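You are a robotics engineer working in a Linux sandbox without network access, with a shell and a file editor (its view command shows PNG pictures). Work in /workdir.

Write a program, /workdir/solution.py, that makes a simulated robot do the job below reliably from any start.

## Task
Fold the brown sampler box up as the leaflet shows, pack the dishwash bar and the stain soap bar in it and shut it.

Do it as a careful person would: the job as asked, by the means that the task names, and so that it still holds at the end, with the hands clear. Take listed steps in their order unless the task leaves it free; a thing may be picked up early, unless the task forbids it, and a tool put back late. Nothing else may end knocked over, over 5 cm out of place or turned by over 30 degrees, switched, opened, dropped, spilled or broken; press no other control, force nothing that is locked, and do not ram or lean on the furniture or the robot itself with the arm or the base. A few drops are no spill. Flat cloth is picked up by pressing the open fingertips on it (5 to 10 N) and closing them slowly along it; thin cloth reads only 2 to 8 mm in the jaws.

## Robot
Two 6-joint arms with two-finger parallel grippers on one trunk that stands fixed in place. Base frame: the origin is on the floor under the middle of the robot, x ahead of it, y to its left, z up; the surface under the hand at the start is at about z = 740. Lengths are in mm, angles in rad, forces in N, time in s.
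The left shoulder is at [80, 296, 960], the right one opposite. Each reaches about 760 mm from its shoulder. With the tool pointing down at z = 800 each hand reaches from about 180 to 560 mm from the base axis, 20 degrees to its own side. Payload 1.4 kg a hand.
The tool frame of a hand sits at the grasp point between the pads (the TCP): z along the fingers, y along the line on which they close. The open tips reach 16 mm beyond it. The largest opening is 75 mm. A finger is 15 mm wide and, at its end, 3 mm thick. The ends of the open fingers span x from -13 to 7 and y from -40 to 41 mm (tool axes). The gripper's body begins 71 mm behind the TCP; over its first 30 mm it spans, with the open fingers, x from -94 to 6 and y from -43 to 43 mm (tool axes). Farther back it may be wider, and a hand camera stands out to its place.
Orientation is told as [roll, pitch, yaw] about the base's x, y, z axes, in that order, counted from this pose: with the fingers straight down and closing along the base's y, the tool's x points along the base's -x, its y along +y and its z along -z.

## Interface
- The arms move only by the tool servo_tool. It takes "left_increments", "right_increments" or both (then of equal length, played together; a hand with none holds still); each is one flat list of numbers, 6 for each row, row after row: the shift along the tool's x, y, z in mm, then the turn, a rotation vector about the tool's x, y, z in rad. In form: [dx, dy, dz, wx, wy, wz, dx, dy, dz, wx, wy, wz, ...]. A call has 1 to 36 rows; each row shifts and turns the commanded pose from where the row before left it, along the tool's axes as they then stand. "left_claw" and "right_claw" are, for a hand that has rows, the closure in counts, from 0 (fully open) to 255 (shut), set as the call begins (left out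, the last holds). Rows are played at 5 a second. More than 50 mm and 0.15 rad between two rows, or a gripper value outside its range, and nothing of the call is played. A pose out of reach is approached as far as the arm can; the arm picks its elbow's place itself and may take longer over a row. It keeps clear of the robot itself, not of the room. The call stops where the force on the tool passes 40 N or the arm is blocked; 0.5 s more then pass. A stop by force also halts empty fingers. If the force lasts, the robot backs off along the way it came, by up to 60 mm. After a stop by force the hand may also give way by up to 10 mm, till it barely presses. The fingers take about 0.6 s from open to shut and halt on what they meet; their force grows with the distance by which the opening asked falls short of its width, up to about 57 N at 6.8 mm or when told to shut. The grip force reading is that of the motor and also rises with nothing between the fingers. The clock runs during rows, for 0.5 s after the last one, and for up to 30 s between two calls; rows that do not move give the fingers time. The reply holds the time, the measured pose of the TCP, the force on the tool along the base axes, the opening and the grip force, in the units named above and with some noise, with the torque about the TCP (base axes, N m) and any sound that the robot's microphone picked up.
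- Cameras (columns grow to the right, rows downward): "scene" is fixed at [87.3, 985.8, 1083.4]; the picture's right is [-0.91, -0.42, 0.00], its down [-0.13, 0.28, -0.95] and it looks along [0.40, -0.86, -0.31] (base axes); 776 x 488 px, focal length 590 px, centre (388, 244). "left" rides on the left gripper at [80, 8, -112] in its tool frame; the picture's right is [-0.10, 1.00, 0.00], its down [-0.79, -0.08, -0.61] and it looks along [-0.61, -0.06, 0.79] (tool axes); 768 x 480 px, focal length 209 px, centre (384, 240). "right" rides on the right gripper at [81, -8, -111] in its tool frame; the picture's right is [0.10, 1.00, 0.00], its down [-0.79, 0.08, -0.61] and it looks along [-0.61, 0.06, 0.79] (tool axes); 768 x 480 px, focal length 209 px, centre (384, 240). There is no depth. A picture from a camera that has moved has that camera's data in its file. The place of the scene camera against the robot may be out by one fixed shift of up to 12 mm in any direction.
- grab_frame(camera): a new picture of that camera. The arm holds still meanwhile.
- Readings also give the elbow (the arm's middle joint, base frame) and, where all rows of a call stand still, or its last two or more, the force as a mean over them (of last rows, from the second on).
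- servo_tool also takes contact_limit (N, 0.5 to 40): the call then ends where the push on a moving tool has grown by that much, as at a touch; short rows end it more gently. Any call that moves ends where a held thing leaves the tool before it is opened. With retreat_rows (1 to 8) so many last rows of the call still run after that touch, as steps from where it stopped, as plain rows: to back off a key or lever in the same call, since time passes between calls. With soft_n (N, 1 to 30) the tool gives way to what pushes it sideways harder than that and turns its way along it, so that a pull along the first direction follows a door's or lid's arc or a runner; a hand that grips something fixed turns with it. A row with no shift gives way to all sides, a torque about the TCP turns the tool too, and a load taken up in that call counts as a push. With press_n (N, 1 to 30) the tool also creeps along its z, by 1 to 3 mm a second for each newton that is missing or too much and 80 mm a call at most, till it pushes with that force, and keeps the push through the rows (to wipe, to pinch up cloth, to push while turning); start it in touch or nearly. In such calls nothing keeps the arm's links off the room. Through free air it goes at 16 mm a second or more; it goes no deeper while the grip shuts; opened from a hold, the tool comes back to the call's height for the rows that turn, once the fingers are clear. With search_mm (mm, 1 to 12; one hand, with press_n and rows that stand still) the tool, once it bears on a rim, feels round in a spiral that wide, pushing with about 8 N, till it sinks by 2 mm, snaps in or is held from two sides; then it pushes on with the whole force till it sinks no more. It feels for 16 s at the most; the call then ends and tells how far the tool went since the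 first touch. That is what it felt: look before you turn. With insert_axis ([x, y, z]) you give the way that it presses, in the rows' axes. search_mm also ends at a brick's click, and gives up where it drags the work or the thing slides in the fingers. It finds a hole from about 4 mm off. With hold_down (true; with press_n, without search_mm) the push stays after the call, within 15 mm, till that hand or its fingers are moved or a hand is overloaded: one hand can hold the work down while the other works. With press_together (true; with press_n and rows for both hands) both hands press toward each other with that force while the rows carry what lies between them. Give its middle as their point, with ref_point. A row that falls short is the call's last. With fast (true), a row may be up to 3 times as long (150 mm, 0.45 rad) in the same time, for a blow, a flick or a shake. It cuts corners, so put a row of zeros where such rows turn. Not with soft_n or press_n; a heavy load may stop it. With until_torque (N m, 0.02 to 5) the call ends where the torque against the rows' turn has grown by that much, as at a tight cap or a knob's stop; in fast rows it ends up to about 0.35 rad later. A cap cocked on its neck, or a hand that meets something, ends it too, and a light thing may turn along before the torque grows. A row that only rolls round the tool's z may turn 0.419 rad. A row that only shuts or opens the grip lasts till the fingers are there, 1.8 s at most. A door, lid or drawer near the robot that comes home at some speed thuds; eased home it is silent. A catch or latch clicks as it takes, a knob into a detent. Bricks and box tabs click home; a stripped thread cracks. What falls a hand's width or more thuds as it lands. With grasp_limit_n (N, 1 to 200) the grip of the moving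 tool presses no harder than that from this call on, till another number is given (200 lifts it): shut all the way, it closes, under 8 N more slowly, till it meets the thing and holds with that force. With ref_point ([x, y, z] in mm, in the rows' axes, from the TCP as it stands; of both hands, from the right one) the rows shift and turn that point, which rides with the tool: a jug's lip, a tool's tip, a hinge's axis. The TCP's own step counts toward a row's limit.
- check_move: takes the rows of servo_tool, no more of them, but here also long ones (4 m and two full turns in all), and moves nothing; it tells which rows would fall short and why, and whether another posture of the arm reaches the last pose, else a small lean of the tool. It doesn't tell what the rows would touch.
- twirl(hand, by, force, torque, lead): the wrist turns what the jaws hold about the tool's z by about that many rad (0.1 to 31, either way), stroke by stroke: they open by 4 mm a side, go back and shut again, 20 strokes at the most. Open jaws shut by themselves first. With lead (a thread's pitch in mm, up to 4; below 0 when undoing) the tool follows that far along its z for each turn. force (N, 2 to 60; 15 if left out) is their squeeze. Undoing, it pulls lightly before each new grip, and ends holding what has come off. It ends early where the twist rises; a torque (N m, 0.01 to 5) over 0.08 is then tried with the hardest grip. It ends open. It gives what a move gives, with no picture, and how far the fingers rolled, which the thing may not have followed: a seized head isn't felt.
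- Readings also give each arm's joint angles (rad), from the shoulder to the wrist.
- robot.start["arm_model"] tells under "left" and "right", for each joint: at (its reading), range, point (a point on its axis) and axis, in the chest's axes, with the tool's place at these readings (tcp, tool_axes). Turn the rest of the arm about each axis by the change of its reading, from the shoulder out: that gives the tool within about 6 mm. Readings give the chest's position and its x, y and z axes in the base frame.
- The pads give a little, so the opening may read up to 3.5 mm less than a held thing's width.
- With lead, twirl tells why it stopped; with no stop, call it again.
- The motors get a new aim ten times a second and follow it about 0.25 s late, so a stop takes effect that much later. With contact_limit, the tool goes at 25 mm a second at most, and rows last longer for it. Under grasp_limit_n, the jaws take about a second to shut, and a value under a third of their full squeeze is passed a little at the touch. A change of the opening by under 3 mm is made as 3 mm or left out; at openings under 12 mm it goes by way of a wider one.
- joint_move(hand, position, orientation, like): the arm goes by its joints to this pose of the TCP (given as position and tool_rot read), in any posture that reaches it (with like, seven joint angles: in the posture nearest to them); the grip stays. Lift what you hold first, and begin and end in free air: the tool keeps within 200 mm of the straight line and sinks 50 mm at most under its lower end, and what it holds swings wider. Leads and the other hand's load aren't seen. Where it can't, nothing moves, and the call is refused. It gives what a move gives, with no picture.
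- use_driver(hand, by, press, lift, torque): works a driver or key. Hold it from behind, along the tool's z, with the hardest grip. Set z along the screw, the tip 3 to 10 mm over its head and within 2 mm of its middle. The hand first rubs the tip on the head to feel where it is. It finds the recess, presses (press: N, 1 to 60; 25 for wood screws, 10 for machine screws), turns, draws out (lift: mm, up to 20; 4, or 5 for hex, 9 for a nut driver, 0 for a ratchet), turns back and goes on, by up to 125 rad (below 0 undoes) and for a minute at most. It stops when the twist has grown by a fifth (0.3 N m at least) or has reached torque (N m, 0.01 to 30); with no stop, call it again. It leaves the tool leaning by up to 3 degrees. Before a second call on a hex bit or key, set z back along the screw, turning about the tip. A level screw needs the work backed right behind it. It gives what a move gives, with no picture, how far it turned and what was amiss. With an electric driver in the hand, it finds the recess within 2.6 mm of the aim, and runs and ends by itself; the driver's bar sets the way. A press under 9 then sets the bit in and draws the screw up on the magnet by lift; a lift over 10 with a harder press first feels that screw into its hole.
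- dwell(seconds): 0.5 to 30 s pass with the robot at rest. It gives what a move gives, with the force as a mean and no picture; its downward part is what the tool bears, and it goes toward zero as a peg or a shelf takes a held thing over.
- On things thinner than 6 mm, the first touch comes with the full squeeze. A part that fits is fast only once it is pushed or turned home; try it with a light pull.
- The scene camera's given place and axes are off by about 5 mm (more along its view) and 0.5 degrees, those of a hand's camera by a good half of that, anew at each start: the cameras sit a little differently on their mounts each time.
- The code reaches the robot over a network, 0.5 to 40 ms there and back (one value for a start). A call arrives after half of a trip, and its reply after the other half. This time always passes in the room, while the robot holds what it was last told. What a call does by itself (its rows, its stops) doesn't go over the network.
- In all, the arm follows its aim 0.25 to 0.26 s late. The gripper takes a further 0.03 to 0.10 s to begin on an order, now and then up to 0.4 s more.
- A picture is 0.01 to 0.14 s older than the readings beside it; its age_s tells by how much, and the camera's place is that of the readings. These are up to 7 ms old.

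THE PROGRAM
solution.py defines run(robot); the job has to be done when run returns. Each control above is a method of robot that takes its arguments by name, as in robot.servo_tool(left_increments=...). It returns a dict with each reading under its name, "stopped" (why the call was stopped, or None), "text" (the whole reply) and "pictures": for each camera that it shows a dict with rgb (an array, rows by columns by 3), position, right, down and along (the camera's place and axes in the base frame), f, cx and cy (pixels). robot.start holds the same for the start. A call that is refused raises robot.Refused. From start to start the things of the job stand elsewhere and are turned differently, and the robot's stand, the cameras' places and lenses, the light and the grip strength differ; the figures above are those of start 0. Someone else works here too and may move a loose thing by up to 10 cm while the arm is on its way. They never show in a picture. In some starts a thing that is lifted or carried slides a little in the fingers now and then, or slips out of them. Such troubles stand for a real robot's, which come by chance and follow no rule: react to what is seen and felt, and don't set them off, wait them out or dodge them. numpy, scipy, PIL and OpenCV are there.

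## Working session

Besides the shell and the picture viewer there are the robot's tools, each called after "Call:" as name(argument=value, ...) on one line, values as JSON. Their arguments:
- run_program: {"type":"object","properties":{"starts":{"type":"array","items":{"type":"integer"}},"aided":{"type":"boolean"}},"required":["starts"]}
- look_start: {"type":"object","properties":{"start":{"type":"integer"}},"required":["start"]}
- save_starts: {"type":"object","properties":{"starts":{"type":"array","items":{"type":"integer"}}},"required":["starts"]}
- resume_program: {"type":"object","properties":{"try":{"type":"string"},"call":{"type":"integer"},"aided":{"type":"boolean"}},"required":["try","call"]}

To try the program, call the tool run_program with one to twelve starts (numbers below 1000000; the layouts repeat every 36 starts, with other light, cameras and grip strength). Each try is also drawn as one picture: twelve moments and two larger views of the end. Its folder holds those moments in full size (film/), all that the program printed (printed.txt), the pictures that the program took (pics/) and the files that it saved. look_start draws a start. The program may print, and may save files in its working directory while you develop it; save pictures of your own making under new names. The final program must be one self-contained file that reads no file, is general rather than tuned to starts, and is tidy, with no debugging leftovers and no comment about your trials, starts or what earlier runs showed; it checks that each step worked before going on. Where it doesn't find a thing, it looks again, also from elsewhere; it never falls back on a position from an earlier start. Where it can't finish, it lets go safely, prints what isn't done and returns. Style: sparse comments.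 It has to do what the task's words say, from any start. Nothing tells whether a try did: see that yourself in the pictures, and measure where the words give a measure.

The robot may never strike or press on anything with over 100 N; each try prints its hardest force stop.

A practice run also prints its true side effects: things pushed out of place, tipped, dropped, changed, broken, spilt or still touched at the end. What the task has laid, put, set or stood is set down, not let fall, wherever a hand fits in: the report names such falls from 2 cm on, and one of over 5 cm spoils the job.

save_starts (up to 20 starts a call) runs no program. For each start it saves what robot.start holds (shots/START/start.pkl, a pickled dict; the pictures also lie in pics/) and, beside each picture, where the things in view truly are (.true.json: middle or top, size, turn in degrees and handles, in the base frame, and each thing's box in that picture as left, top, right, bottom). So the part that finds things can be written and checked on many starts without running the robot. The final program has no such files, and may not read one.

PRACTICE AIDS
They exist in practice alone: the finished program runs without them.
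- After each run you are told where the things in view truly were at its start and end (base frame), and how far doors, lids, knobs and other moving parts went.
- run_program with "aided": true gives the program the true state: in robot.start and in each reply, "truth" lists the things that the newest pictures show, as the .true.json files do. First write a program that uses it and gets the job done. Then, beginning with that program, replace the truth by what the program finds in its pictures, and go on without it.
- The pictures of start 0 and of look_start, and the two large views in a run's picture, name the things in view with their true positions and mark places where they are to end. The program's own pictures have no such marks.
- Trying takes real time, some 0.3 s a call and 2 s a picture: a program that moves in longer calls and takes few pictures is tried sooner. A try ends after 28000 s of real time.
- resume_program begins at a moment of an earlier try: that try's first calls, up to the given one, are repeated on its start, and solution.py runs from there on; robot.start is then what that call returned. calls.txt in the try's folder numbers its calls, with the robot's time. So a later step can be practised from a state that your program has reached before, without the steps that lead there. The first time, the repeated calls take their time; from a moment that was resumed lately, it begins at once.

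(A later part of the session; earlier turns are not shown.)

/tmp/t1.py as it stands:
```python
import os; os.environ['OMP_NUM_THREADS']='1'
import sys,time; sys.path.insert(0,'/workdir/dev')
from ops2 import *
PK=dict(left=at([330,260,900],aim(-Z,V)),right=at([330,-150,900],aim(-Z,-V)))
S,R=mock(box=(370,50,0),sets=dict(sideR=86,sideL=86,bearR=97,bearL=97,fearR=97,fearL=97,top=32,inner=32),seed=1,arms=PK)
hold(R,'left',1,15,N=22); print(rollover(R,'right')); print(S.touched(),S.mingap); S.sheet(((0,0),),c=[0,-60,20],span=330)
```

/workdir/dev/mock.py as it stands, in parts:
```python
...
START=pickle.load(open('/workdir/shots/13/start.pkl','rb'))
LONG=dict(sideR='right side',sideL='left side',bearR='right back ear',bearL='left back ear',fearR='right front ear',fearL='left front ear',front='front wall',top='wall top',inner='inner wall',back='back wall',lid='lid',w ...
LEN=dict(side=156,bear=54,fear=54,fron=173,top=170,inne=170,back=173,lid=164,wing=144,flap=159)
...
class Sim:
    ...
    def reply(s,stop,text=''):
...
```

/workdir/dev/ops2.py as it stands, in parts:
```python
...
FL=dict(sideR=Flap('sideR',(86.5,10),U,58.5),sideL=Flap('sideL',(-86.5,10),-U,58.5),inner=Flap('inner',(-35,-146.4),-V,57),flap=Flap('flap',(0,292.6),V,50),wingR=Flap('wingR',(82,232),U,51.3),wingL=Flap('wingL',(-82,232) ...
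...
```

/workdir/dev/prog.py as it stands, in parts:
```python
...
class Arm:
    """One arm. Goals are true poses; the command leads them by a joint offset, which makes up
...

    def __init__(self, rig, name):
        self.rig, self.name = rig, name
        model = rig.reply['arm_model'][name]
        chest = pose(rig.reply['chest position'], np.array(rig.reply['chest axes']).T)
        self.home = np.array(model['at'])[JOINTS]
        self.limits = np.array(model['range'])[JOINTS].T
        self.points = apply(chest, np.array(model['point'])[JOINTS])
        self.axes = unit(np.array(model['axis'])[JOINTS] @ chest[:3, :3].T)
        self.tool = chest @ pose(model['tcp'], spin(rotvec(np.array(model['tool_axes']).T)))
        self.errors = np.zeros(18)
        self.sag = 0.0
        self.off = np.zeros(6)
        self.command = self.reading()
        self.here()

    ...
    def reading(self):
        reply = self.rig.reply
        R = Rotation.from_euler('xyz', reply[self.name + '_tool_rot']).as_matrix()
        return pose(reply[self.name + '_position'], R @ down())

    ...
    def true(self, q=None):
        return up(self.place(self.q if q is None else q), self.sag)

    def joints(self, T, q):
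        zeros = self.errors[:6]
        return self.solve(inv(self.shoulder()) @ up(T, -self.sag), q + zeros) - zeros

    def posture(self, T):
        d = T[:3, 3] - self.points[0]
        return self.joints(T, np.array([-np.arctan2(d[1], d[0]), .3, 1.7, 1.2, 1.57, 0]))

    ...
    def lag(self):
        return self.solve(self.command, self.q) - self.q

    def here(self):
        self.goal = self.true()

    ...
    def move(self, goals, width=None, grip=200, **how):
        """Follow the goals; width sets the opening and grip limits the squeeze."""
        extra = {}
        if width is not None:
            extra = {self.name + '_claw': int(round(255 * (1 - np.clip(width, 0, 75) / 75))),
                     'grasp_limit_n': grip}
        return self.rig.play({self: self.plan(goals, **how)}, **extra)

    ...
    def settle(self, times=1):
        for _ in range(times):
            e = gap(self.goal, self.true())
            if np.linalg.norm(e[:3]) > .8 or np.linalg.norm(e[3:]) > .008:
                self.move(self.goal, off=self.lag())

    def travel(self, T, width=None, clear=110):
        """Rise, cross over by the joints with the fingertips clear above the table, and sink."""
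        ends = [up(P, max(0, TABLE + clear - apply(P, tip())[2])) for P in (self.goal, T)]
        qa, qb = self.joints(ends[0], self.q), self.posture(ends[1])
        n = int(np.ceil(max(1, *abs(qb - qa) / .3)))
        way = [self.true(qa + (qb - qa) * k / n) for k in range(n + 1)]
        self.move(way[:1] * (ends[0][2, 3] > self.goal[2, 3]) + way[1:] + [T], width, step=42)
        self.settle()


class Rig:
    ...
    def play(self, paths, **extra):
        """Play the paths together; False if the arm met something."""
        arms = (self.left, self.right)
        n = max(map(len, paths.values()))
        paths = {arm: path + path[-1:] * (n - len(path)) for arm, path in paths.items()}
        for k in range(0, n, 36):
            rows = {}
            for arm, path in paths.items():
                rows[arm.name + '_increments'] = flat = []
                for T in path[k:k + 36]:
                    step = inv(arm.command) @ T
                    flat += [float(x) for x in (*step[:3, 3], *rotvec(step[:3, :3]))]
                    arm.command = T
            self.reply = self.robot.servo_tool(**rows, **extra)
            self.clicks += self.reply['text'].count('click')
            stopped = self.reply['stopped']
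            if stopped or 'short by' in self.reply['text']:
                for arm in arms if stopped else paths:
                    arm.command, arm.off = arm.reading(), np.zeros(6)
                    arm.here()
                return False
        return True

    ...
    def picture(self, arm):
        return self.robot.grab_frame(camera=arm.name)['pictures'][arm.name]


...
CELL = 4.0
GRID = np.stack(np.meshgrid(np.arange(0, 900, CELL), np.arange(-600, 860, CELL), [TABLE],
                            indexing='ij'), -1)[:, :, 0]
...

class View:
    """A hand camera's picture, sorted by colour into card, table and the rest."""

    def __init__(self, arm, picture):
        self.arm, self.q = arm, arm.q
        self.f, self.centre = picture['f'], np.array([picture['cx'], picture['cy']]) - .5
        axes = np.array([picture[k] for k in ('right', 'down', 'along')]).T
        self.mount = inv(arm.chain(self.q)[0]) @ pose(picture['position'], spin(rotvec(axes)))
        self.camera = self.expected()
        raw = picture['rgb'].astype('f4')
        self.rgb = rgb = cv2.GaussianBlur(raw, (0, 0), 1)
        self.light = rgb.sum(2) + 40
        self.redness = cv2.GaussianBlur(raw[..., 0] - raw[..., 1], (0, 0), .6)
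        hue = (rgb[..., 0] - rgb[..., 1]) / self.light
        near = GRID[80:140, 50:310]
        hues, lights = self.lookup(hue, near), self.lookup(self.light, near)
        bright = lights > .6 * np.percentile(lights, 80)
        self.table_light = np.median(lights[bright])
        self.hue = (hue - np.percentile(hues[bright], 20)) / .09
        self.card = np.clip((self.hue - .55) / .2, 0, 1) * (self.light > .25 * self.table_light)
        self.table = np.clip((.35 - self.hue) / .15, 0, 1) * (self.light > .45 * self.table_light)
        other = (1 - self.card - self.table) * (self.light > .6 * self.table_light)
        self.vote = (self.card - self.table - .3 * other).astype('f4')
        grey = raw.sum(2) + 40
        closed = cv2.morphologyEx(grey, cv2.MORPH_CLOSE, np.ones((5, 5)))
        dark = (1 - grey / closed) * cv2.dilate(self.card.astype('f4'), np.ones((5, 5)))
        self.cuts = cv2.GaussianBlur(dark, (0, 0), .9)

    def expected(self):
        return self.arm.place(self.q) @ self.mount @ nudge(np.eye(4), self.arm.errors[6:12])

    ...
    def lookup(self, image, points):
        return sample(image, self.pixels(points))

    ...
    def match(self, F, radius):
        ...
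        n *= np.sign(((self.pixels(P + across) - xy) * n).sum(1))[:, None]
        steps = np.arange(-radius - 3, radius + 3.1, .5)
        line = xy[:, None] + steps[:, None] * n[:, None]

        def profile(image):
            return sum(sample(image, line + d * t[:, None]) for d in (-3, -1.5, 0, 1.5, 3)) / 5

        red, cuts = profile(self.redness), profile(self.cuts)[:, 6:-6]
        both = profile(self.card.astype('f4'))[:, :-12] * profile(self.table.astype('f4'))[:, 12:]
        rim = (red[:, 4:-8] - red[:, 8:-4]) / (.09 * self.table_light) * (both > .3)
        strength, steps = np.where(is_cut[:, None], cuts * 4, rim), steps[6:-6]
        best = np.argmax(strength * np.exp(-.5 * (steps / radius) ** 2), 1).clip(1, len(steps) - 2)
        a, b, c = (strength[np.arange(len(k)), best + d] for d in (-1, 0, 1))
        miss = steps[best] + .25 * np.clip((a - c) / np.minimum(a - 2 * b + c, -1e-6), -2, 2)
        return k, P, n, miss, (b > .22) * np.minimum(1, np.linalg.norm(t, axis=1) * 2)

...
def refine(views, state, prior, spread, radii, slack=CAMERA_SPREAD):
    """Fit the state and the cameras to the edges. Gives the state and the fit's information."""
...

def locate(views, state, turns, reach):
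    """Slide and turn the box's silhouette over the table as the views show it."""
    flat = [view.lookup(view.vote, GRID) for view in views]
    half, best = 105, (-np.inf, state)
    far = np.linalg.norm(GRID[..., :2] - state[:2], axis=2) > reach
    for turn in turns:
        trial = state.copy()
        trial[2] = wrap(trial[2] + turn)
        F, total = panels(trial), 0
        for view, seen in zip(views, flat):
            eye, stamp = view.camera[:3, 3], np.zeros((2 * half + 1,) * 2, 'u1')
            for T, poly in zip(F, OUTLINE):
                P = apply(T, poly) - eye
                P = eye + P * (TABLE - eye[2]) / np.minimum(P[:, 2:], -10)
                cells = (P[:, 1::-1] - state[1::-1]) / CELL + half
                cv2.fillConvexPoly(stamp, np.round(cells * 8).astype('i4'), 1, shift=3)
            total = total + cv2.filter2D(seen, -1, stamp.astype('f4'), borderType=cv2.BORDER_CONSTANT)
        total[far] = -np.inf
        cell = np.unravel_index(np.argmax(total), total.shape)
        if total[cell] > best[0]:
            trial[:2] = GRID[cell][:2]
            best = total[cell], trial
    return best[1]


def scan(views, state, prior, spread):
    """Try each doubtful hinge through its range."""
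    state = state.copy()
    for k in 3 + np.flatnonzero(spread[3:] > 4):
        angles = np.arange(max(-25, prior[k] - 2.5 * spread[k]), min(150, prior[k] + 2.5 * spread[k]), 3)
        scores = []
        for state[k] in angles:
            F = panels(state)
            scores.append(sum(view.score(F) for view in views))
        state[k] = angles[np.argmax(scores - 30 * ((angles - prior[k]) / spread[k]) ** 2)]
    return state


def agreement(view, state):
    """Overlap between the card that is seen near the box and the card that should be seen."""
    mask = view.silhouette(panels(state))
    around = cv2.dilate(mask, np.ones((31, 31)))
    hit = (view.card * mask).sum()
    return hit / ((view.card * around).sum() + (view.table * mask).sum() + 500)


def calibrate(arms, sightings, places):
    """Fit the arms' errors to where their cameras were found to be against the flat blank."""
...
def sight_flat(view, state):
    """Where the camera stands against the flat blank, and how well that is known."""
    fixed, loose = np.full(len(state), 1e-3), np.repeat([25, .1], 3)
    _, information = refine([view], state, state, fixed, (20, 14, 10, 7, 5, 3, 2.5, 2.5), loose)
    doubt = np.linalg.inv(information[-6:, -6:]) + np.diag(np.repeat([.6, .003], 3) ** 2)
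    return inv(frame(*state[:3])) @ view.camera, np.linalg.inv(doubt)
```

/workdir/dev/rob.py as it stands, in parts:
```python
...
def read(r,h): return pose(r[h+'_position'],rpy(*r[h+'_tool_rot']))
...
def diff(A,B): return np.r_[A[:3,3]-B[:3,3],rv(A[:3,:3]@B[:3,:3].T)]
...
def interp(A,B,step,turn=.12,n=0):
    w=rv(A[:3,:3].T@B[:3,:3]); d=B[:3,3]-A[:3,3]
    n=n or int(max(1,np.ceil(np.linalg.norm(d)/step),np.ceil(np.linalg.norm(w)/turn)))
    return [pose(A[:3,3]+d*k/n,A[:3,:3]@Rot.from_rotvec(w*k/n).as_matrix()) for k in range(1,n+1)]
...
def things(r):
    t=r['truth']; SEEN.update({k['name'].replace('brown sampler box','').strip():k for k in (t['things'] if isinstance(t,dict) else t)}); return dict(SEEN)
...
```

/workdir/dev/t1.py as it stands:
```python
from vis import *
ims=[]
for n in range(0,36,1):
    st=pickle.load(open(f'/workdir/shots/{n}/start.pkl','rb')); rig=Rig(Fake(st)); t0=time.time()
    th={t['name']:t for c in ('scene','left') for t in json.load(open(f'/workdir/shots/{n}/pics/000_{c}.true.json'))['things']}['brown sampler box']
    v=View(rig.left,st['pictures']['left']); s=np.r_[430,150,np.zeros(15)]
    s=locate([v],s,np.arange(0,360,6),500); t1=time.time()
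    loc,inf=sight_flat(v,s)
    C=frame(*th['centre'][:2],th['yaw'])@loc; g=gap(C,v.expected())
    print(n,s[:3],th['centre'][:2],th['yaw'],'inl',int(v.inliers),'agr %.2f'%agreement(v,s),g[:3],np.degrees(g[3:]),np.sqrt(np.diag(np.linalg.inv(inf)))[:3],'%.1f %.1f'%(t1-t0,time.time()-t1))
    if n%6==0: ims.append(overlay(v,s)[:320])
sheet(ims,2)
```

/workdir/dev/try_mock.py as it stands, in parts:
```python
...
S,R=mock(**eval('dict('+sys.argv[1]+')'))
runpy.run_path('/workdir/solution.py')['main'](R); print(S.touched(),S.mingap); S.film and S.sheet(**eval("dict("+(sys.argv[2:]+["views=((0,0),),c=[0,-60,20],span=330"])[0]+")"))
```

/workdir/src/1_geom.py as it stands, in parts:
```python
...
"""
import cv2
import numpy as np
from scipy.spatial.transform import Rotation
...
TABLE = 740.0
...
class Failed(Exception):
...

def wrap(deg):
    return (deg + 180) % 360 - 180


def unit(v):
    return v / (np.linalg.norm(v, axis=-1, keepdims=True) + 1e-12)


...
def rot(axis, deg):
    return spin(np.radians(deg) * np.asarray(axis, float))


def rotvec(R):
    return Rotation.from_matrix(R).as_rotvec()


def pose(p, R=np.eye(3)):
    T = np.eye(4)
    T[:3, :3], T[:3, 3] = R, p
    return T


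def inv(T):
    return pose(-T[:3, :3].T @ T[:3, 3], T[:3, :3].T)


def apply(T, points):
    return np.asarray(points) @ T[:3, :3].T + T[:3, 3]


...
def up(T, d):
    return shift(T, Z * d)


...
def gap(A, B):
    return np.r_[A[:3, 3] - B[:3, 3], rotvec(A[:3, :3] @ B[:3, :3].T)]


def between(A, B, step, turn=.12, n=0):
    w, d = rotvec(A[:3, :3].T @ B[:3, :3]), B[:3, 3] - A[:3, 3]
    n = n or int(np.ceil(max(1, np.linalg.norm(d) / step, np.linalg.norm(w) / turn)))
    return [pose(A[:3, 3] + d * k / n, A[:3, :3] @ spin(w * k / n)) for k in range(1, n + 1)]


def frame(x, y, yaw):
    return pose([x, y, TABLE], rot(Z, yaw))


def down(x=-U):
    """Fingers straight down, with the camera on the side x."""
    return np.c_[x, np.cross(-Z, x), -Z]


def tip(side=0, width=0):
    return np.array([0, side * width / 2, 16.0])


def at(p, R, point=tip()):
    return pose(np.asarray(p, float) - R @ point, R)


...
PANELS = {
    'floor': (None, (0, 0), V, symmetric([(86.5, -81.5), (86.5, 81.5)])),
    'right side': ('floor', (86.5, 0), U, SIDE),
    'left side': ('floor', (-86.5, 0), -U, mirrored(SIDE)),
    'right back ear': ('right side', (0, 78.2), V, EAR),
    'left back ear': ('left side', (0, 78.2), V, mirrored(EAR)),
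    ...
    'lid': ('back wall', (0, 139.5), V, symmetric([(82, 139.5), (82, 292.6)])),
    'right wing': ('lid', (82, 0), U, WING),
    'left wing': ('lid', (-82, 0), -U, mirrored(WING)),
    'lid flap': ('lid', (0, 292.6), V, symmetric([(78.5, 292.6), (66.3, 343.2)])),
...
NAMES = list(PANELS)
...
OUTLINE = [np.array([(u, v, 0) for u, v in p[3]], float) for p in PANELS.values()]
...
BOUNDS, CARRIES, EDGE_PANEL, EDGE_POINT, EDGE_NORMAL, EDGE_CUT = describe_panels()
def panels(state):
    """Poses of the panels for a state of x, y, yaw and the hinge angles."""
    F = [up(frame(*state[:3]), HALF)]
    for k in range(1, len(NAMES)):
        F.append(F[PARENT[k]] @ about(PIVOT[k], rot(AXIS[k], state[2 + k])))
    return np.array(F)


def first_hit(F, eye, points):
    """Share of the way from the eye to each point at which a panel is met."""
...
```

```bash
cd /workdir/src; python3 - <<'E'
import re
p='2_robot.py'; s=open(p).read()
a=s.index("    def travel(self"); 
s=s[:a]+'''    def travel(self, T, width=None, settle=1):
        """Rise, cross over by the joints with the fingertips above everything, and sink."""
        ends = [up(P, max(0, TABLE + self.rig.clear - apply(P, tip())[2])) for P in (self.goal, T)]
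        qa, qb = self.joints(ends[0], self.q), self.posture(ends[1])
        n = int(np.ceil(max(1, *abs(qb - qa) / .35)))
        way = [self.true(qa + (qb - qa) * k / n) for k in range(n + 1)]
        way = way[int(ends[0][2, 3] == self.goal[2, 3]):] + [T] * int(ends[1][2, 3] > T[2, 3])
        free = self.move(way, width, step=42, hold=int(not settle))
        self.settle(settle)
        return free

    def bear(self, newtons):
        self.here()
        self.move(self.goal, push=-newtons * Z, n=2)

    def press(self, T, newtons, width):
        self.travel(up(T, 8), width)
        self.move(up(T, -2), step=5)
        self.bear(newtons)

    def rise(self, height, width=None):
        self.here()
        if width is not None:
            self.move(self.goal, width, n=2)
        self.move([self.goal, up(self.goal, height)])


class Rig:
    def __init__(self, robot):
        self.robot, self.reply = robot, robot.start
        self.left, self.right = Arm(self, 'left'), Arm(self, 'right')
        self.clear = 110
        self.clicks = 0

    def play(self, paths, **extra):
        """Play the paths together; False if an arm was held up. A stop because the jaws lost
        touch with something is not an obstacle, so the rest is still played."""
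        arms = (self.left, self.right)
        n = max(map(len, paths.values()))
        paths = {arm: path + path[-1:] * (n - len(path)) for arm, path in paths.items()}
        rows = {}
        for arm, path in paths.items():
            rows[arm.name + '_increments'] = flat = []
            for T in path[:36]:
                step = inv(arm.command) @ T
                flat += [float(x) for x in (*step[:3, 3], *rotvec(step[:3, :3]))]
                arm.command = T
        self.reply = self.robot.servo_tool(**rows, **extra)
        self.clicks += self.reply['text'].count('click')
        stopped = self.reply['stopped']
        slip = re.search(r'row (\\d+).*held thing', stopped or '')
        if slip:
            rest = {arm: paths.get(arm, [arm.command]) for arm in arms}
            for arm, path in rest.items():
                path = path[min(int(slip[1]), len(path)) - 1:]
                arm.command = arm.reading()
                rest[arm] = between(arm.command, path[0], 30) + path[1:]
            return self.play(rest)
        if stopped or 'short by' in self.reply['text']:
            for arm in arms if stopped else paths:
                arm.command, arm.off = arm.reading(), np.zeros(6)
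                arm.here()
            return False
        return n <= 36 or self.play({arm: path[36:] for arm, path in paths.items()})

    def dwell(self, seconds):
        self.reply = self.robot.dwell(seconds=seconds)

    def picture(self, arm):
        return self.robot.grab_frame(camera=arm.name)['pictures'][arm.name]
'''
open(p,'w').write(s)
p='1_geom.py'; s=open(p).read()
s=s.replace("import cv2\n","import re\n\nimport cv2\n").replace('''def wrap(deg)''','''def tan(deg):
    return np.tan(np.radians(deg))


def wrap(deg)''')
open(p,'w').write(s)
p='3_vision.py'; s=open(p).read()
a=s.index("        hue = (rgb[..., 0]"); b=s.index("        grey = raw.sum")
s=s[:a]+'''        chroma = -np.diff(rgb, axis=2) / self.light[..., None]
        near = GRID[80:140, 50:310]
        tints, lights = self.lookup(chroma, near), self.lookup(self.light, near)
        bright = lights > .6 * np.percentile(lights, 80)
        tints, self.table_light = tints[bright], np.median(lights[bright])
        self.chroma = chroma - np.median(tints[tints[:, 0] <= np.percentile(tints[:, 0], 40)], 0)
        red, yellow, light = *self.chroma.transpose(2, 0, 1), self.light / self.table_light
        self.card = ramp(red, .05, .068) * ramp(abs(yellow - .065), .08, .06) * (light > .25)
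        self.table = ramp(abs(red), .032, .018) * ramp(abs(yellow), .04, .025) * (light > .45)
        other = (1 - self.card - self.table) * (light > .6)
        self.vote = self.card - self.table - .3 * other
'''+s[b:]
s=s.replace("self.card.astype('f4')","self.card").replace("self.table.astype('f4')","self.table")
s=s.replace('''class View:''','''def ramp(x, zero, one):
    return np.clip((x - zero) / (one - zero), 0, 1).astype('f4')


class View:''')
a=s.index("def locate("); b=s.index("def scan(")
s=s[:a]+'''def slide(views, maps, shape, centre, yaws, reach):
    """Slide and turn a shape over the table till it covers the most of what the maps show."""
    half, best = 105, (-np.inf, None)
    far = np.linalg.norm(GRID[..., :2] - centre, axis=2) > reach
    for yaw in yaws:
        polygons, total = shape(np.r_[centre, yaw]), 0
        for view, seen in zip(views, maps):
            eye, stamp = view.camera[:3, 3], np.zeros((2 * half + 1,) * 2, 'u1')
            for P in polygons:
                P = eye + (P - eye) * (TABLE - eye[2]) / np.minimum(P[:, 2:] - eye[2], -10)
                cells = np.round(((P[:, 1::-1] - centre[::-1]) / CELL + half) * 8).astype('i4')
                cv2.fillConvexPoly(stamp, cv2.convexHull(cells), 1, shift=3)
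            total += cv2.filter2D(seen, -1, stamp.astype('f4'), borderType=cv2.BORDER_CONSTANT)
        total[far] = -np.inf
        cell = np.unravel_index(np.argmax(total), total.shape)
        if total[cell] > best[0]:
            best = total[cell], np.r_[GRID[cell][:2], wrap(yaw)]
    return best[1]


def locate(views, state, turns, reach):
    def shape(place):
        return [apply(T, poly) for T, poly in zip(panels(np.r_[place, state[3:]]), OUTLINE)]

    maps = [view.lookup(view.vote, GRID) for view in views]
    return np.r_[slide(views, maps, shape, state[:2], state[2] + turns, reach), state[3:]]


'''+s[b:]
s+='''

BAR = np.array([(x, y, z) for x in (-44, 44) for y in (-26, 26) for z in (0, 18)], float)
BARS = ('dishwash bar', 'stain soap bar')


def find_bar(views, name, allowed):
    """Place (x, y, yaw) of the green or the blue bar within the allowed cells, or None."""
    colour, maps = 0, []
    for view in views:
        red, yellow = view.chroma.transpose(2, 0, 1)
        if name == BARS[0]:
            mask = (red < -.045) & (yellow > .035)
        else:
            mask = (red < -.02) & (yellow < -.07)
        mask = (mask & (view.light > .2 * view.table_light)).astype('f4')
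        colour += view.lookup(mask, GRID + 12 * Z) * allowed
        odd = (1 - view.card) * ramp(np.linalg.norm(view.chroma, axis=2), .02, .04)
        light = view.lookup(view.light, GRID)
        usual = cv2.medianBlur(np.clip(light / 4, 0, 255).astype('u1'), 41) * 4.0
        odd = view.lookup(np.maximum(mask, odd * (view.light > .45 * view.table_light)), GRID)
        maps.append((2 * np.maximum(odd, ramp(light - usual * 1.15, 0, 40)) - 1) * (light > 0))
    amount = cv2.boxFilter(colour / len(views), -1, (21, 21), normalize=False)
    if amount.max() < 15:
        return None
    centre = GRID[amount > .9 * amount.max()].mean(0)[:2]
    for yaws, reach in ((np.arange(0, 180, 10), 45), (np.arange(-8, 9, 2), 9)):
        place = slide(views, maps, lambda p: [apply(frame(*p), BAR)], centre[:2],
                      yaws + centre[2:].sum(), reach)
        centre = place
    return place
'''
open(p,'w').write(s)
E
cat > 4_job.py <<'E'


# ---------------------------------------------------------------- the job

# fingertip x, y and height, roll, and tilts about x and y
FIRST_VIEWS = [(330, 320, 210, 0, 0, 0), (370, 240, 170, 45, -15, -15), (340, 80, 190, 0, 0, 0),
               (380, 160, 150, -45, 15, -20)]
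LEFT_VIEWS = [(370, 240, 90, -90, 35, -35), (370, 240, 90, -90, -35, -35), (450, 330, 90, -90, -35, 0),
              (290, 60, 90, 0, 0, 25), (370, 240, 90, 45, -35, 25), (370, 60, 90, 45, 35, -35),
              (370, 240, 90, 90, 35, -35)]
RIGHT_VIEWS = [(330, -20, 170, 0, 0, 0), (290, -200, 90, -45, 35, 25), (370, 40, 170, -90, 35, 25),
               (370, 40, 90, 0, 35, -35), (370, -110, 90, 45, 35, -35), (450, 40, 170, 90, 0, -35),
               (290, -20, 90, 90, 35, 25)]
MIDDLE = np.array([0, 68, 0])


def view_pose(x, y, z, roll=0, about_x=0, about_y=0):
    return at([x, y, TABLE + z], rot(U, about_x) @ rot(V, about_y) @ rot(Z, roll) @ down())


class Flap:
    """A panel that is taken by its free edge."""

    def __init__(self, name, hinge, length, camera_side):
        self.name, self.hinge, self.length = name, np.array([*hinge, 0.0]), length
        self.out = PANELS[name][2]
        self.axis, self.upright = np.cross(self.out, Z), down(camera_side)
        self.outer = np.sign(self.upright[:, 1] @ self.out)

    def tool(self, B, x, z, roll=0, width=0):
        """A fingertip x outside the hinge and z over the table: the outer, or with a negative
        width the inner one."""
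        point = tip(self.outer, width)
        return B @ at(self.hinge + self.out * x + Z * z, rot(self.axis, roll) @ self.upright, point)


class Bench:
    """What is known of the box and the table, and the means to look and to shift things."""

    def __init__(self, robot):
        self.rig = Rig(robot)
        self.left, self.right = self.rig.left, self.rig.right
        self.state = np.r_[430, 150, np.zeros(15)]
        self.prior, self.spread = self.state, np.r_[30, 30, 10, np.full(14, 2.0)]
        self.views, self.sightings, self.places = [], [], np.zeros((0, 3))
        self.edge, self.room = 0, None

    @property
    def B(self):
        return frame(*self.state[:3])

    def angle(self, name):
        return self.state[2 + NAMES.index(name)]

    def believe(self, state):
        self.state = state
        top = max(apply(T, poly)[:, 2].max() for T, poly in zip(panels(state), OUTLINE))
        self.rig.clear = max(110, top - TABLE + 40)

    def expect(self, angles=(), B=None):
        """The box was touched: set what is likely now, as {hinge: (angle, spread)}."""
        self.prior, self.spread = self.state.copy(), np.r_[30, 30, 10, np.full(14, 3.0)]
        if B is not None:
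            self.prior[:3] = *B[:2, 3], np.degrees(np.arctan2(B[1, 0], B[0, 0]))
        for name, value in dict(angles).items():
            k = 2 + NAMES.index(name)
            self.prior[k], self.spread[k] = value
        self.views = []
        self.believe(self.prior.copy())

    def snap(self, arm, T):
        arm.travel(T, 75, settle=0)
        return View(arm, self.rig.picture(arm))

    def fit(self, reach):
        for view in self.views:
            view.camera = view.expected()
        turns = np.arange(-reach, reach + 1, 20) / 6
        state = locate(self.views, self.prior, turns, reach)
        prior = np.r_[state[:3], self.prior[3:]]
        for radii in ((8, 6, 4), (5, 3, 2.5, 2.5)):
            state = scan(self.views, state, prior, self.spread)
            state, _ = refine(self.views, state, prior, self.spread, radii)
        return state, min(agreement(view, state) for view in self.views)

    def look(self, arm, *poses):
        """Update the box from pictures at poses given in its frame."""
        B = self.B
        self.views = [self.snap(arm, B @ T) for T in poses]
        state, quality = self.fit(60)
        for attempt in range(2):
            if quality > .85:
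                break
            self.views = [self.snap(arm, T) for T in self.overview(arm, attempt)]
            self.spread[3:] = np.maximum(self.spread[3:], 12 * attempt)
            state, quality = self.fit(240)
        if quality < .75:
            raise Failed('the box could not be made out')
        self.believe(state)

    def overview(self, arm, attempt=0):
        x, z = np.clip(self.state[0] - 20, 300, 380), self.rig.clear + 50
        if arm is self.left:
            y = np.clip(self.state[1], 0, 200)
            return [view_pose(x, y + 230, z), view_pose(x, y + 100, z, 0, 0, -15 * attempt)]
        y = np.clip(self.state[1], -50, 70)
        return [view_pose(x, y - 200, z), view_pose(x, y - 100, z, 0, 0, -15 * attempt)]

    def look_over(self, arm):
        self.look(arm, *[inv(self.B) @ T for T in self.overview(arm)])

    def park(self, arm):
        arm.travel(view_pose(300, 360 if arm is self.left else -260, self.rig.clear + 30), settle=0)

    def study(self, arm, poses):
        """Pictures of the flat blank from many sides show how the arm's readings are off."""
        views = []
        for numbers in poses:
            views.append(self.snap(arm, view_pose(*numbers)))
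            view, best = views[-1], (70, None)
            known = any(epoch == len(self.places) - 1 for _, epoch, _, _ in self.sightings)
            for turn in (0, 180)[:2 - known]:
                view.camera = view.expected()
                turns = np.arange(-12, 13, 4) if known else np.arange(-90, 90, 6)
                state = locate([view], self.state, turn + turns, 150 if known else 500)
                found = sight_flat(view, state)
                if view.inliers > best[0]:
                    best = view.inliers, found, state
            if best[1]:
                if not known:
                    self.places[-1] = best[2][:3]
                self.sightings.append((view, len(self.places) - 1, *best[1]))
                calibrate([self.left, self.right], self.sightings, self.places)
                self.believe(np.r_[self.places[-1], np.zeros(14)])
        for view in views:
            view.camera = view.expected()
        return views

    def survey(self):
        """Find the blank, the table's front edge, and how much room there is at each spot."""
        self.park(self.right)
        self.places = np.vstack([self.places, self.state[:3]])
        views = self.study(self.left, FIRST_VIEWS)
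        if len(self.sightings) < 3:
            views += self.study(self.left, LEFT_VIEWS)
        if len(self.sightings) < 2:
            raise Failed('the blank was not found')
        table = np.max([view.lookup(view.table, GRID) for view in views], 0) > .5
        cells = GRID.reshape(-1, 3)
        blank = np.isfinite(first_hit(panels(self.state), Z * 1e7, cells)).reshape(table.shape)
        blank = cv2.dilate(blank.astype('u1'), np.ones((7, 7))) > 0
        span = slice(60, 280)
        share = table[:, span].sum(1) / (~blank[:, span]).sum(1)
        self.edge = GRID[np.argmax(share > .6), 0, 0]
        free = table | blank | (GRID[..., 0] < self.edge + 12)
        free = cv2.morphologyEx(free.astype('u1'), cv2.MORPH_CLOSE, np.ones((4, 4)))
        free[np.linalg.norm(GRID[..., :2], axis=2) < 110] = 0
        self.room = cv2.distanceTransform(free, cv2.DIST_L2, 3) * CELL

    def room_at(self, points):
        cells = np.round((points[:, :2] - GRID[0, 0, :2]) / CELL).astype(int)
        return self.room[tuple(np.clip(cells, 0, np.array(self.room.shape) - 1).T)]

    def route(self, target):
        """Box frames that lead to the target and keep the blank off everything else."""
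        a, b = (np.r_[apply(frame(*p), MIDDLE)[:2], p[2]] for p in (self.state[:3], target))
        short = wrap(b[2] - a[2])
        options = [[a, np.r_[b[:2], a[2] + short]]]
        for turn in [short] + [short - 360 * np.sign(short)] * int(abs(short) > 135):
            options += [[a, np.r_[x, y, a[2]], np.r_[x, y, a[2] + turn], np.r_[b[:2], a[2] + turn]]
                        for x in np.arange(max(270, self.edge + 70), self.edge + 210, 20)
                        for y in range(120, 380, 40)]
        F = panels(np.r_[0, 0, 0, self.state[3:]])
        outline = np.array([apply(F[k], p) for k, p in zip(EDGE_PANEL[::2], EDGE_POINT[::2])])
        best = np.inf, None
        for corners in options:
            way = [p + (q - p) * t for p, q in zip(corners, corners[1:])
                   for t in np.linspace(0, 1, int(np.linalg.norm((q - p) * [1, 1, 4]) / 30) + 2)[1:]]
            way = [frame(*p) @ pose(-MIDDLE) for p in way]
            cost = sum(1 + max(0, 30 - self.room_at(apply(T, outline)).min()) ** 2 / 20 for T in way)
            if cost < best[0]:
                best = cost, way
        return best[1]

    def purchase(self, way):
        """Where two fingertips best press on the box to take it far along the way."""
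        spots = [(0, 0)]
        if abs(self.state[3:]).max() < 8:
            spots += [(u, v) for u in (-35, 0, 35) for v in (-100, -40, 68, 140, 230)]
            spots += [(u, v) for u in (-95, 95) for v in (-30, 30)]
        best = np.inf, None, 0
        for u, v in spots:
            for roll in range(0, 360, 15):
                G, n, strain = at([u, v, 3], rot(Z, roll) @ down()), 0, 0
                for B in [self.B] + way:
                    T = B @ G
                    d = T[:2, 3] - self.left.points[0, :2]
                    wrist = abs(wrap(np.degrees(np.arctan2(-T[1, 0], -T[0, 0]) - np.arctan2(d[1], d[0]))))
                    on_table = T[0, 3] - 38 * abs(T[0, 1]) > self.edge + 10
                    if not (on_table and T[0, 3] > 245 and np.linalg.norm(d) < 455 and wrist < 108):
                        break
                    n, strain = n + 1, max(strain, wrist)
                cost = -1000 * n + np.hypot(u, v - MIDDLE[1]) + strain / 2
                if cost < best[0]:
                    best = cost, G, n - 1
        return best[1:]

    def bring(self, target, tolerance=10):
        """Drag the box over the table under two fingertips."""
        for _ in range(6):
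            if np.linalg.norm([*(self.state[:2] - target[:2]), 3 * wrap(self.state[2] - target[2])]) < tolerance:
                return
            way = self.route(target)
            G, n = self.purchase(way)
            if n < 1:
                break
            self.left.press(self.B @ G, 11, 75)
            for part in (way[:1], way[1:n]):
                if part:
                    self.left.move([B @ G for B in part], push=-11 * Z, step=14)
            self.left.move(self.left.goal, off=self.left.lag(), n=2)
            self.left.rise(60)
            self.expect(B=way[n - 1])
            self.look_over(self.left)
        raise Failed('the box could not be brought within reach')

    def touch(self, arm, u, v):
        """Press on the floor panel to learn the fingertips' true height."""
        arm.press(self.B @ at([u, v, 3], down()), 12, 40)
        arm.sag += TABLE + 2.5 - apply(arm.true(), tip())[2]
        arm.rise(40)

    def prepare(self):
        self.survey()
        y = 130
        while y < 260 and self.room_at(np.array([(x, y - 225) for x in range(280, 580, 8)])).min() < 5:
            y += 20
        self.bring((max(365, self.edge + 170), y, 0), 25)
        self.places = np.vstack([self.places, self.state[:3]])
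        self.study(self.left, LEFT_VIEWS)
        self.touch(self.left, -40, 50)
        self.park(self.left)
        self.study(self.right, RIGHT_VIEWS)
        if sum(view.arm is self.right for view, *_ in self.sightings) < 3:
            raise Failed('the right hand could not see the blank')
        self.touch(self.right, -40, -160)

    def seek_bar(self, name):
        """Look for a bar on the table, then again from right above it."""
        allowed = (abs(GRID[..., 0] - self.edge - 230) < 230) & (abs(GRID[..., 1] + 130) < 340)
        for numbers in ((400, -260, 190, 0, 0, -15), (330, -120, 190), (330, -350, 190)):
            place = find_bar([self.snap(self.right, view_pose(*numbers))], name, allowed)
            if place is not None:
                x = min(place[0] + 10, 440)
                T = view_pose(x, min(place[1], -60), 110, 0, 0, -max(0, place[0] - x) / 7)
                near = np.linalg.norm(GRID[..., :2] - place[:2], axis=2) < 150
                place = find_bar([self.snap(self.right, T)], name, allowed & near)
            if place is not None:
                return place
        raise Failed(f'the {name} was not found')

    def tidy_bars(self):
        """Drag the bars out of the blank's way and to where they can be gripped."""
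        shoulder = self.right.points[0, :2]
        for _ in range(6):
            places = [self.seek_bar(name) for name in BARS]
            amiss = [apply(frame(*p), BAR)[:, 1].max() > -185 or np.linalg.norm(p[:2] - shoulder) > 440
                     or p[0] < 260 for p in places]
            if not any(amiss):
                return
            k = amiss.index(True)
            place, other = places[k], places[1 - k]
            spots = GRID[::3, ::3, :2].reshape(-1, 2)
            spots = spots[(spots[:, 0] > max(280, self.edge + 60)) & (abs(spots[:, 1] + 330) < 70)
                          & (np.linalg.norm(spots - shoulder, axis=1) < 415)]
            ways = place[:2] + (spots - place[:2]) * np.linspace(.3, 1, 8)[:, None, None]
            crowding = np.maximum(0, 120 - np.linalg.norm(ways - other[:2], axis=2).min(0))
            spot = spots[np.argmin(np.linalg.norm(spots - place[:2], axis=1) + 10 * crowding)]
            self.drag_bar(place[:2], spot)

    def drag_bar(self, start, end):
        d = start - self.right.points[0, :2]
        out = np.r_[unit(d), 0]
        R = rot(np.cross(out, Z), np.interp(np.linalg.norm(d), [400, 600], [0, 45])) @ down(-out)
        self.right.press(at([*start, TABLE + 18], R), 8, 20)
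        self.right.move(at([*end, TABLE + 18], R), push=-8 * Z, step=14)
        self.right.move(self.right.goal, off=self.right.lag(), n=2)
        self.right.rise(50)
E
cat > /workdir/dev/tail.py <<'E'


# ================================================================ development harness
import pickle, sys, time, traceback
np.set_printoptions(precision=1, suppress=True, linewidth=250)
LONG = {n: n for n in NAMES}
LONG.update({'right wing': 'right lid wing', 'left wing': 'left lid wing'})
SHORT = 'RS LS RB LB RF LF FW TOP IN BK LID RW LW FL'.split()


class Proxy:
    def __init__(s, robot):
        s.r, s.start, s.calls, s.truth, s.t, s.npic = robot, robot.start, 0, {}, 0, 0
        s.note(robot.start)

    def note(s, r):
        t = r.get('truth') or []
        s.truth.update({k['name'].replace('brown sampler box', '').strip(): k for k in (t['things'] if isinstance(t, dict) else t)})
        s.t = r.get('time_s', s.t)
        if r.get('stopped'): print('  STOP', s.calls, r['stopped'][8:70], where())
        elif 'short by' in r.get('text', ''): print('  SHORT', s.calls, where(), [l[:90] for l in r['text'].split('\n') if 'short by' in l])
        if 'heard' in r.get('text', ''): print('  ', r['text'][r['text'].index('heard'):].split('\n')[0], where())
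        return r

    def servo_tool(s, **k): s.calls += 1; return s.note(s.r.servo_tool(**k))
    def dwell(s, **k): s.calls += 1; return s.note(s.r.dwell(**k))
    def grab_frame(s, **k): s.calls += 1; s.npic += 1; return s.note(s.r.grab_frame(**k))

    def state(s):
        if '' not in s.truth: return None
        b = s.truth['']
        return np.r_[b['centre'][:2], b['yaw'], [s.truth.get(LONG[n], {}).get('now', 0) for n in NAMES[1:]]]


def where():
    fs = [f for f in traceback.extract_stack() if f.filename.endswith(('solution.py', 'prog.py')) and f.name not in ('where', 'note', 'servo_tool', 'play', 'move', 'run', 'inner', 'main', 'look_', 'stay', 'dev_run', 'attempt', '<lambda>', 'look', 'snap')]
    return '>'.join(f.name for f in fs[-2:]) + f':{fs[-1].lineno}' if fs else ''


def gauge(job):
    return getattr(job, 'G', np.eye(4))


def true_state(job):
    s = job.rig.robot.state()
    if s is None: return None
    B = gauge(job) @ frame(*s[:3])
    return np.r_[B[:2, 3], np.degrees(np.arctan2(B[1, 0], B[0, 0])), s[3:]]


def slim(v):
    return dict(arm=v.arm.name, q=v.q, errors=v.arm.errors.copy(), call=v.call)


def hook(cls, name):
    def deco(f):
        old = getattr(cls, name)
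        def inner(*a, **k): return f(old, *a, **k)
        setattr(cls, name, inner)
    return deco


LOG = []
USE_TRUTH = False


@hook(View, '__init__')
def _(old, self, arm, picture):
    old(self, arm, picture); self.call = arm.rig.robot.calls


View.__getstate__ = lambda s: {k: v for k, v in s.__dict__.items() if not (isinstance(v, np.ndarray) and v.size > 1000)}
Rig.__getstate__ = lambda s: {**s.__dict__, 'robot': None, 'reply': {k: v for k, v in s.reply.items() if k != 'pictures'}}


@hook(Bench, 'study')
def _(old, job, arm, poses):
    n = len(job.sightings); views = old(job, arm, poses); s = job.rig.robot.state()
    m = np.array([gap(frame(*job.places[e]) @ loc, v.expected()) for v, e, loc, _ in job.sightings if v.arm is arm] or [np.zeros(6)])
    if s is not None: job.G = job.B @ inv(frame(*s[:3]))
    print(f'study {arm.name[0]} t{job.rig.robot.t:.0f}', [int(v.inliers) for v, *_ in job.sightings[n:]], 'rms', np.sqrt((m ** 2).mean(0)) * np.repeat([1, 57], 3), job.state[:3], '' if s is None else s[:3])
    LOG.append(dict(kind='study', views=[slim(v) for v in views], truth=s, state=job.state.copy()))
    return views


@hook(Bench, 'survey')
def _(old, job):
    old(job); print('edge', job.edge); cv2.imwrite('room.png', np.clip(job.room * 4, 0, 255).astype('u1'))


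@hook(Bench, 'touch')
def _(old, job, arm, *a):
    old(job, arm, *a); print('sag', arm.name[0], round(arm.sag, 1))


@hook(Bench, 'seek_bar')
def _(old, job, name):
    p = old(job, name); t = job.rig.robot.truth.get(name)
    e = t and np.r_[p[:2] - apply(gauge(job), t['centre'])[:2], wrap(2 * (p[2] - t['yaw'] - np.degrees(gauge(job)[1, 0]))) / 2]
    print('bar', name[:4], p, 'err', e, 'c', job.rig.robot.calls); return p


@hook(Bench, 'fit')
def _(old, job, reach):
    prior, spread = job.prior.copy(), job.spread.copy()
    state, quality = old(job, reach); t = true_state(job)
    LOG.append(dict(kind='fit', views=[slim(v) for v in job.views], truth=t, state=state.copy(), prior=prior, spread=spread, reach=reach, where=where(), quality=quality))
    txt = f'L{len(LOG) - 1} c{job.rig.robot.calls} t{job.rig.robot.t:.0f} {where().split(":")[0].replace(">fit", "")} q{quality:.2f} {np.round(state[:3]).astype(int)} '
    if t is None:
        txt += ' '.join(f'{n}{a:.0f}' for n, a, sp in zip(SHORT, state[3:], spread[3:]) if sp > 4)
    else:
        e = state - t; e[2] = wrap(e[2])
        txt += f'e{e[:3]} ' + ' '.join(f'{n}{a:.0f}({d:+.0f})' for n, a, d, sp in zip(SHORT, t[3:], e[3:], spread[3:]) if sp > 4 or abs(d) > 5)
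    print(txt)
    return (t, 1) if USE_TRUTH and t is not None else (state, quality)


def mark(job, tag):
    p = job.rig.robot
    print(f'MARK {tag} c{p.calls} t{p.t:.0f} pics{p.npic} real{time.time() - T0:.0f} cpu{time.process_time():.0f}')
    pickle.dump((p.calls, p.t, p.truth, job), open(f'mark_{tag}.pkl', 'wb'))


def dev_run(robot, main, resume=None):
    global T0
    T0 = time.time(); sys.stdout = open('out.txt', 'w', buffering=1); p = Proxy(robot)
    if resume:
        p.calls, p.t, truth, job = pickle.load(open(f'/workdir/runs/{resume}.pkl', 'rb')); p.truth = {**truth, **p.truth}; job.rig.robot = p
    else:
        job = Job(p)
    try:
        main(job)
    except Exception:
        print(traceback.format_exc()[-700:])
    finally:
        mark(job, 'end'); pickle.dump(LOG, open('log.pkl', 'wb'))
E
cat > /workdir/dev/make.sh <<'E'
cd /workdir; cat src/[0-9]_*.py > dev/prog.py
if [ -n "$1" ]; then cat dev/prog.py dev/tail.py dev/$1.py > solution.py; python3 -c "import ast;ast.parse(open('solution.py').read())"; fi
E
cat > /workdir/dev/m1.py <<'E'


Job = Bench
def main(job):
    job.prepare(); mark(job, 'prepared'); job.tidy_bars()
def run(robot): dev_run(robot, main)
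E
cd /workdir; sh dev/make.sh m1; cd dev; python3 t1.py | awk '{print $1,$(NF-1)}' | wc -l; python3 t1.py | grep -o "inl [0-9]* agr [0-9.]*" | tr '\n' ' '
```

```text
36
inl 203 agr 0.99 inl 219 agr 0.99 inl 190 agr 0.97 inl 149 agr 0.98 inl 165 agr 0.98 inl 125 agr 0.98 inl 181 agr 0.98 inl 187 agr 0.98 inl 193 agr 0.98 inl 191 agr 0.99 inl 152 agr 0.98 inl 202 agr 0.98 inl 183 agr 0.97 inl 187 agr 0.98 inl 185 agr 0.97 inl 185 agr 0.99 inl 94 agr 0.97 inl 185 agr 0.98 inl 191 agr 0.97 inl 145 agr 0.96 inl 111 agr 0.97 inl 187 agr 0.98 inl 177 agr 0.98 inl 165 agr 0.96 inl 185 agr 0.98 inl 203 agr 0.99 inl 193 agr 0.97 inl 191 agr 0.97 inl 176 agr 0.97 inl 210 agr 0.99 inl 164 agr 0.98 inl 184 agr 0.98 inl 179 agr 0.98 inl 219 agr 0.99 inl 223 agr 0.99 inl 180 agr 0.98 
```

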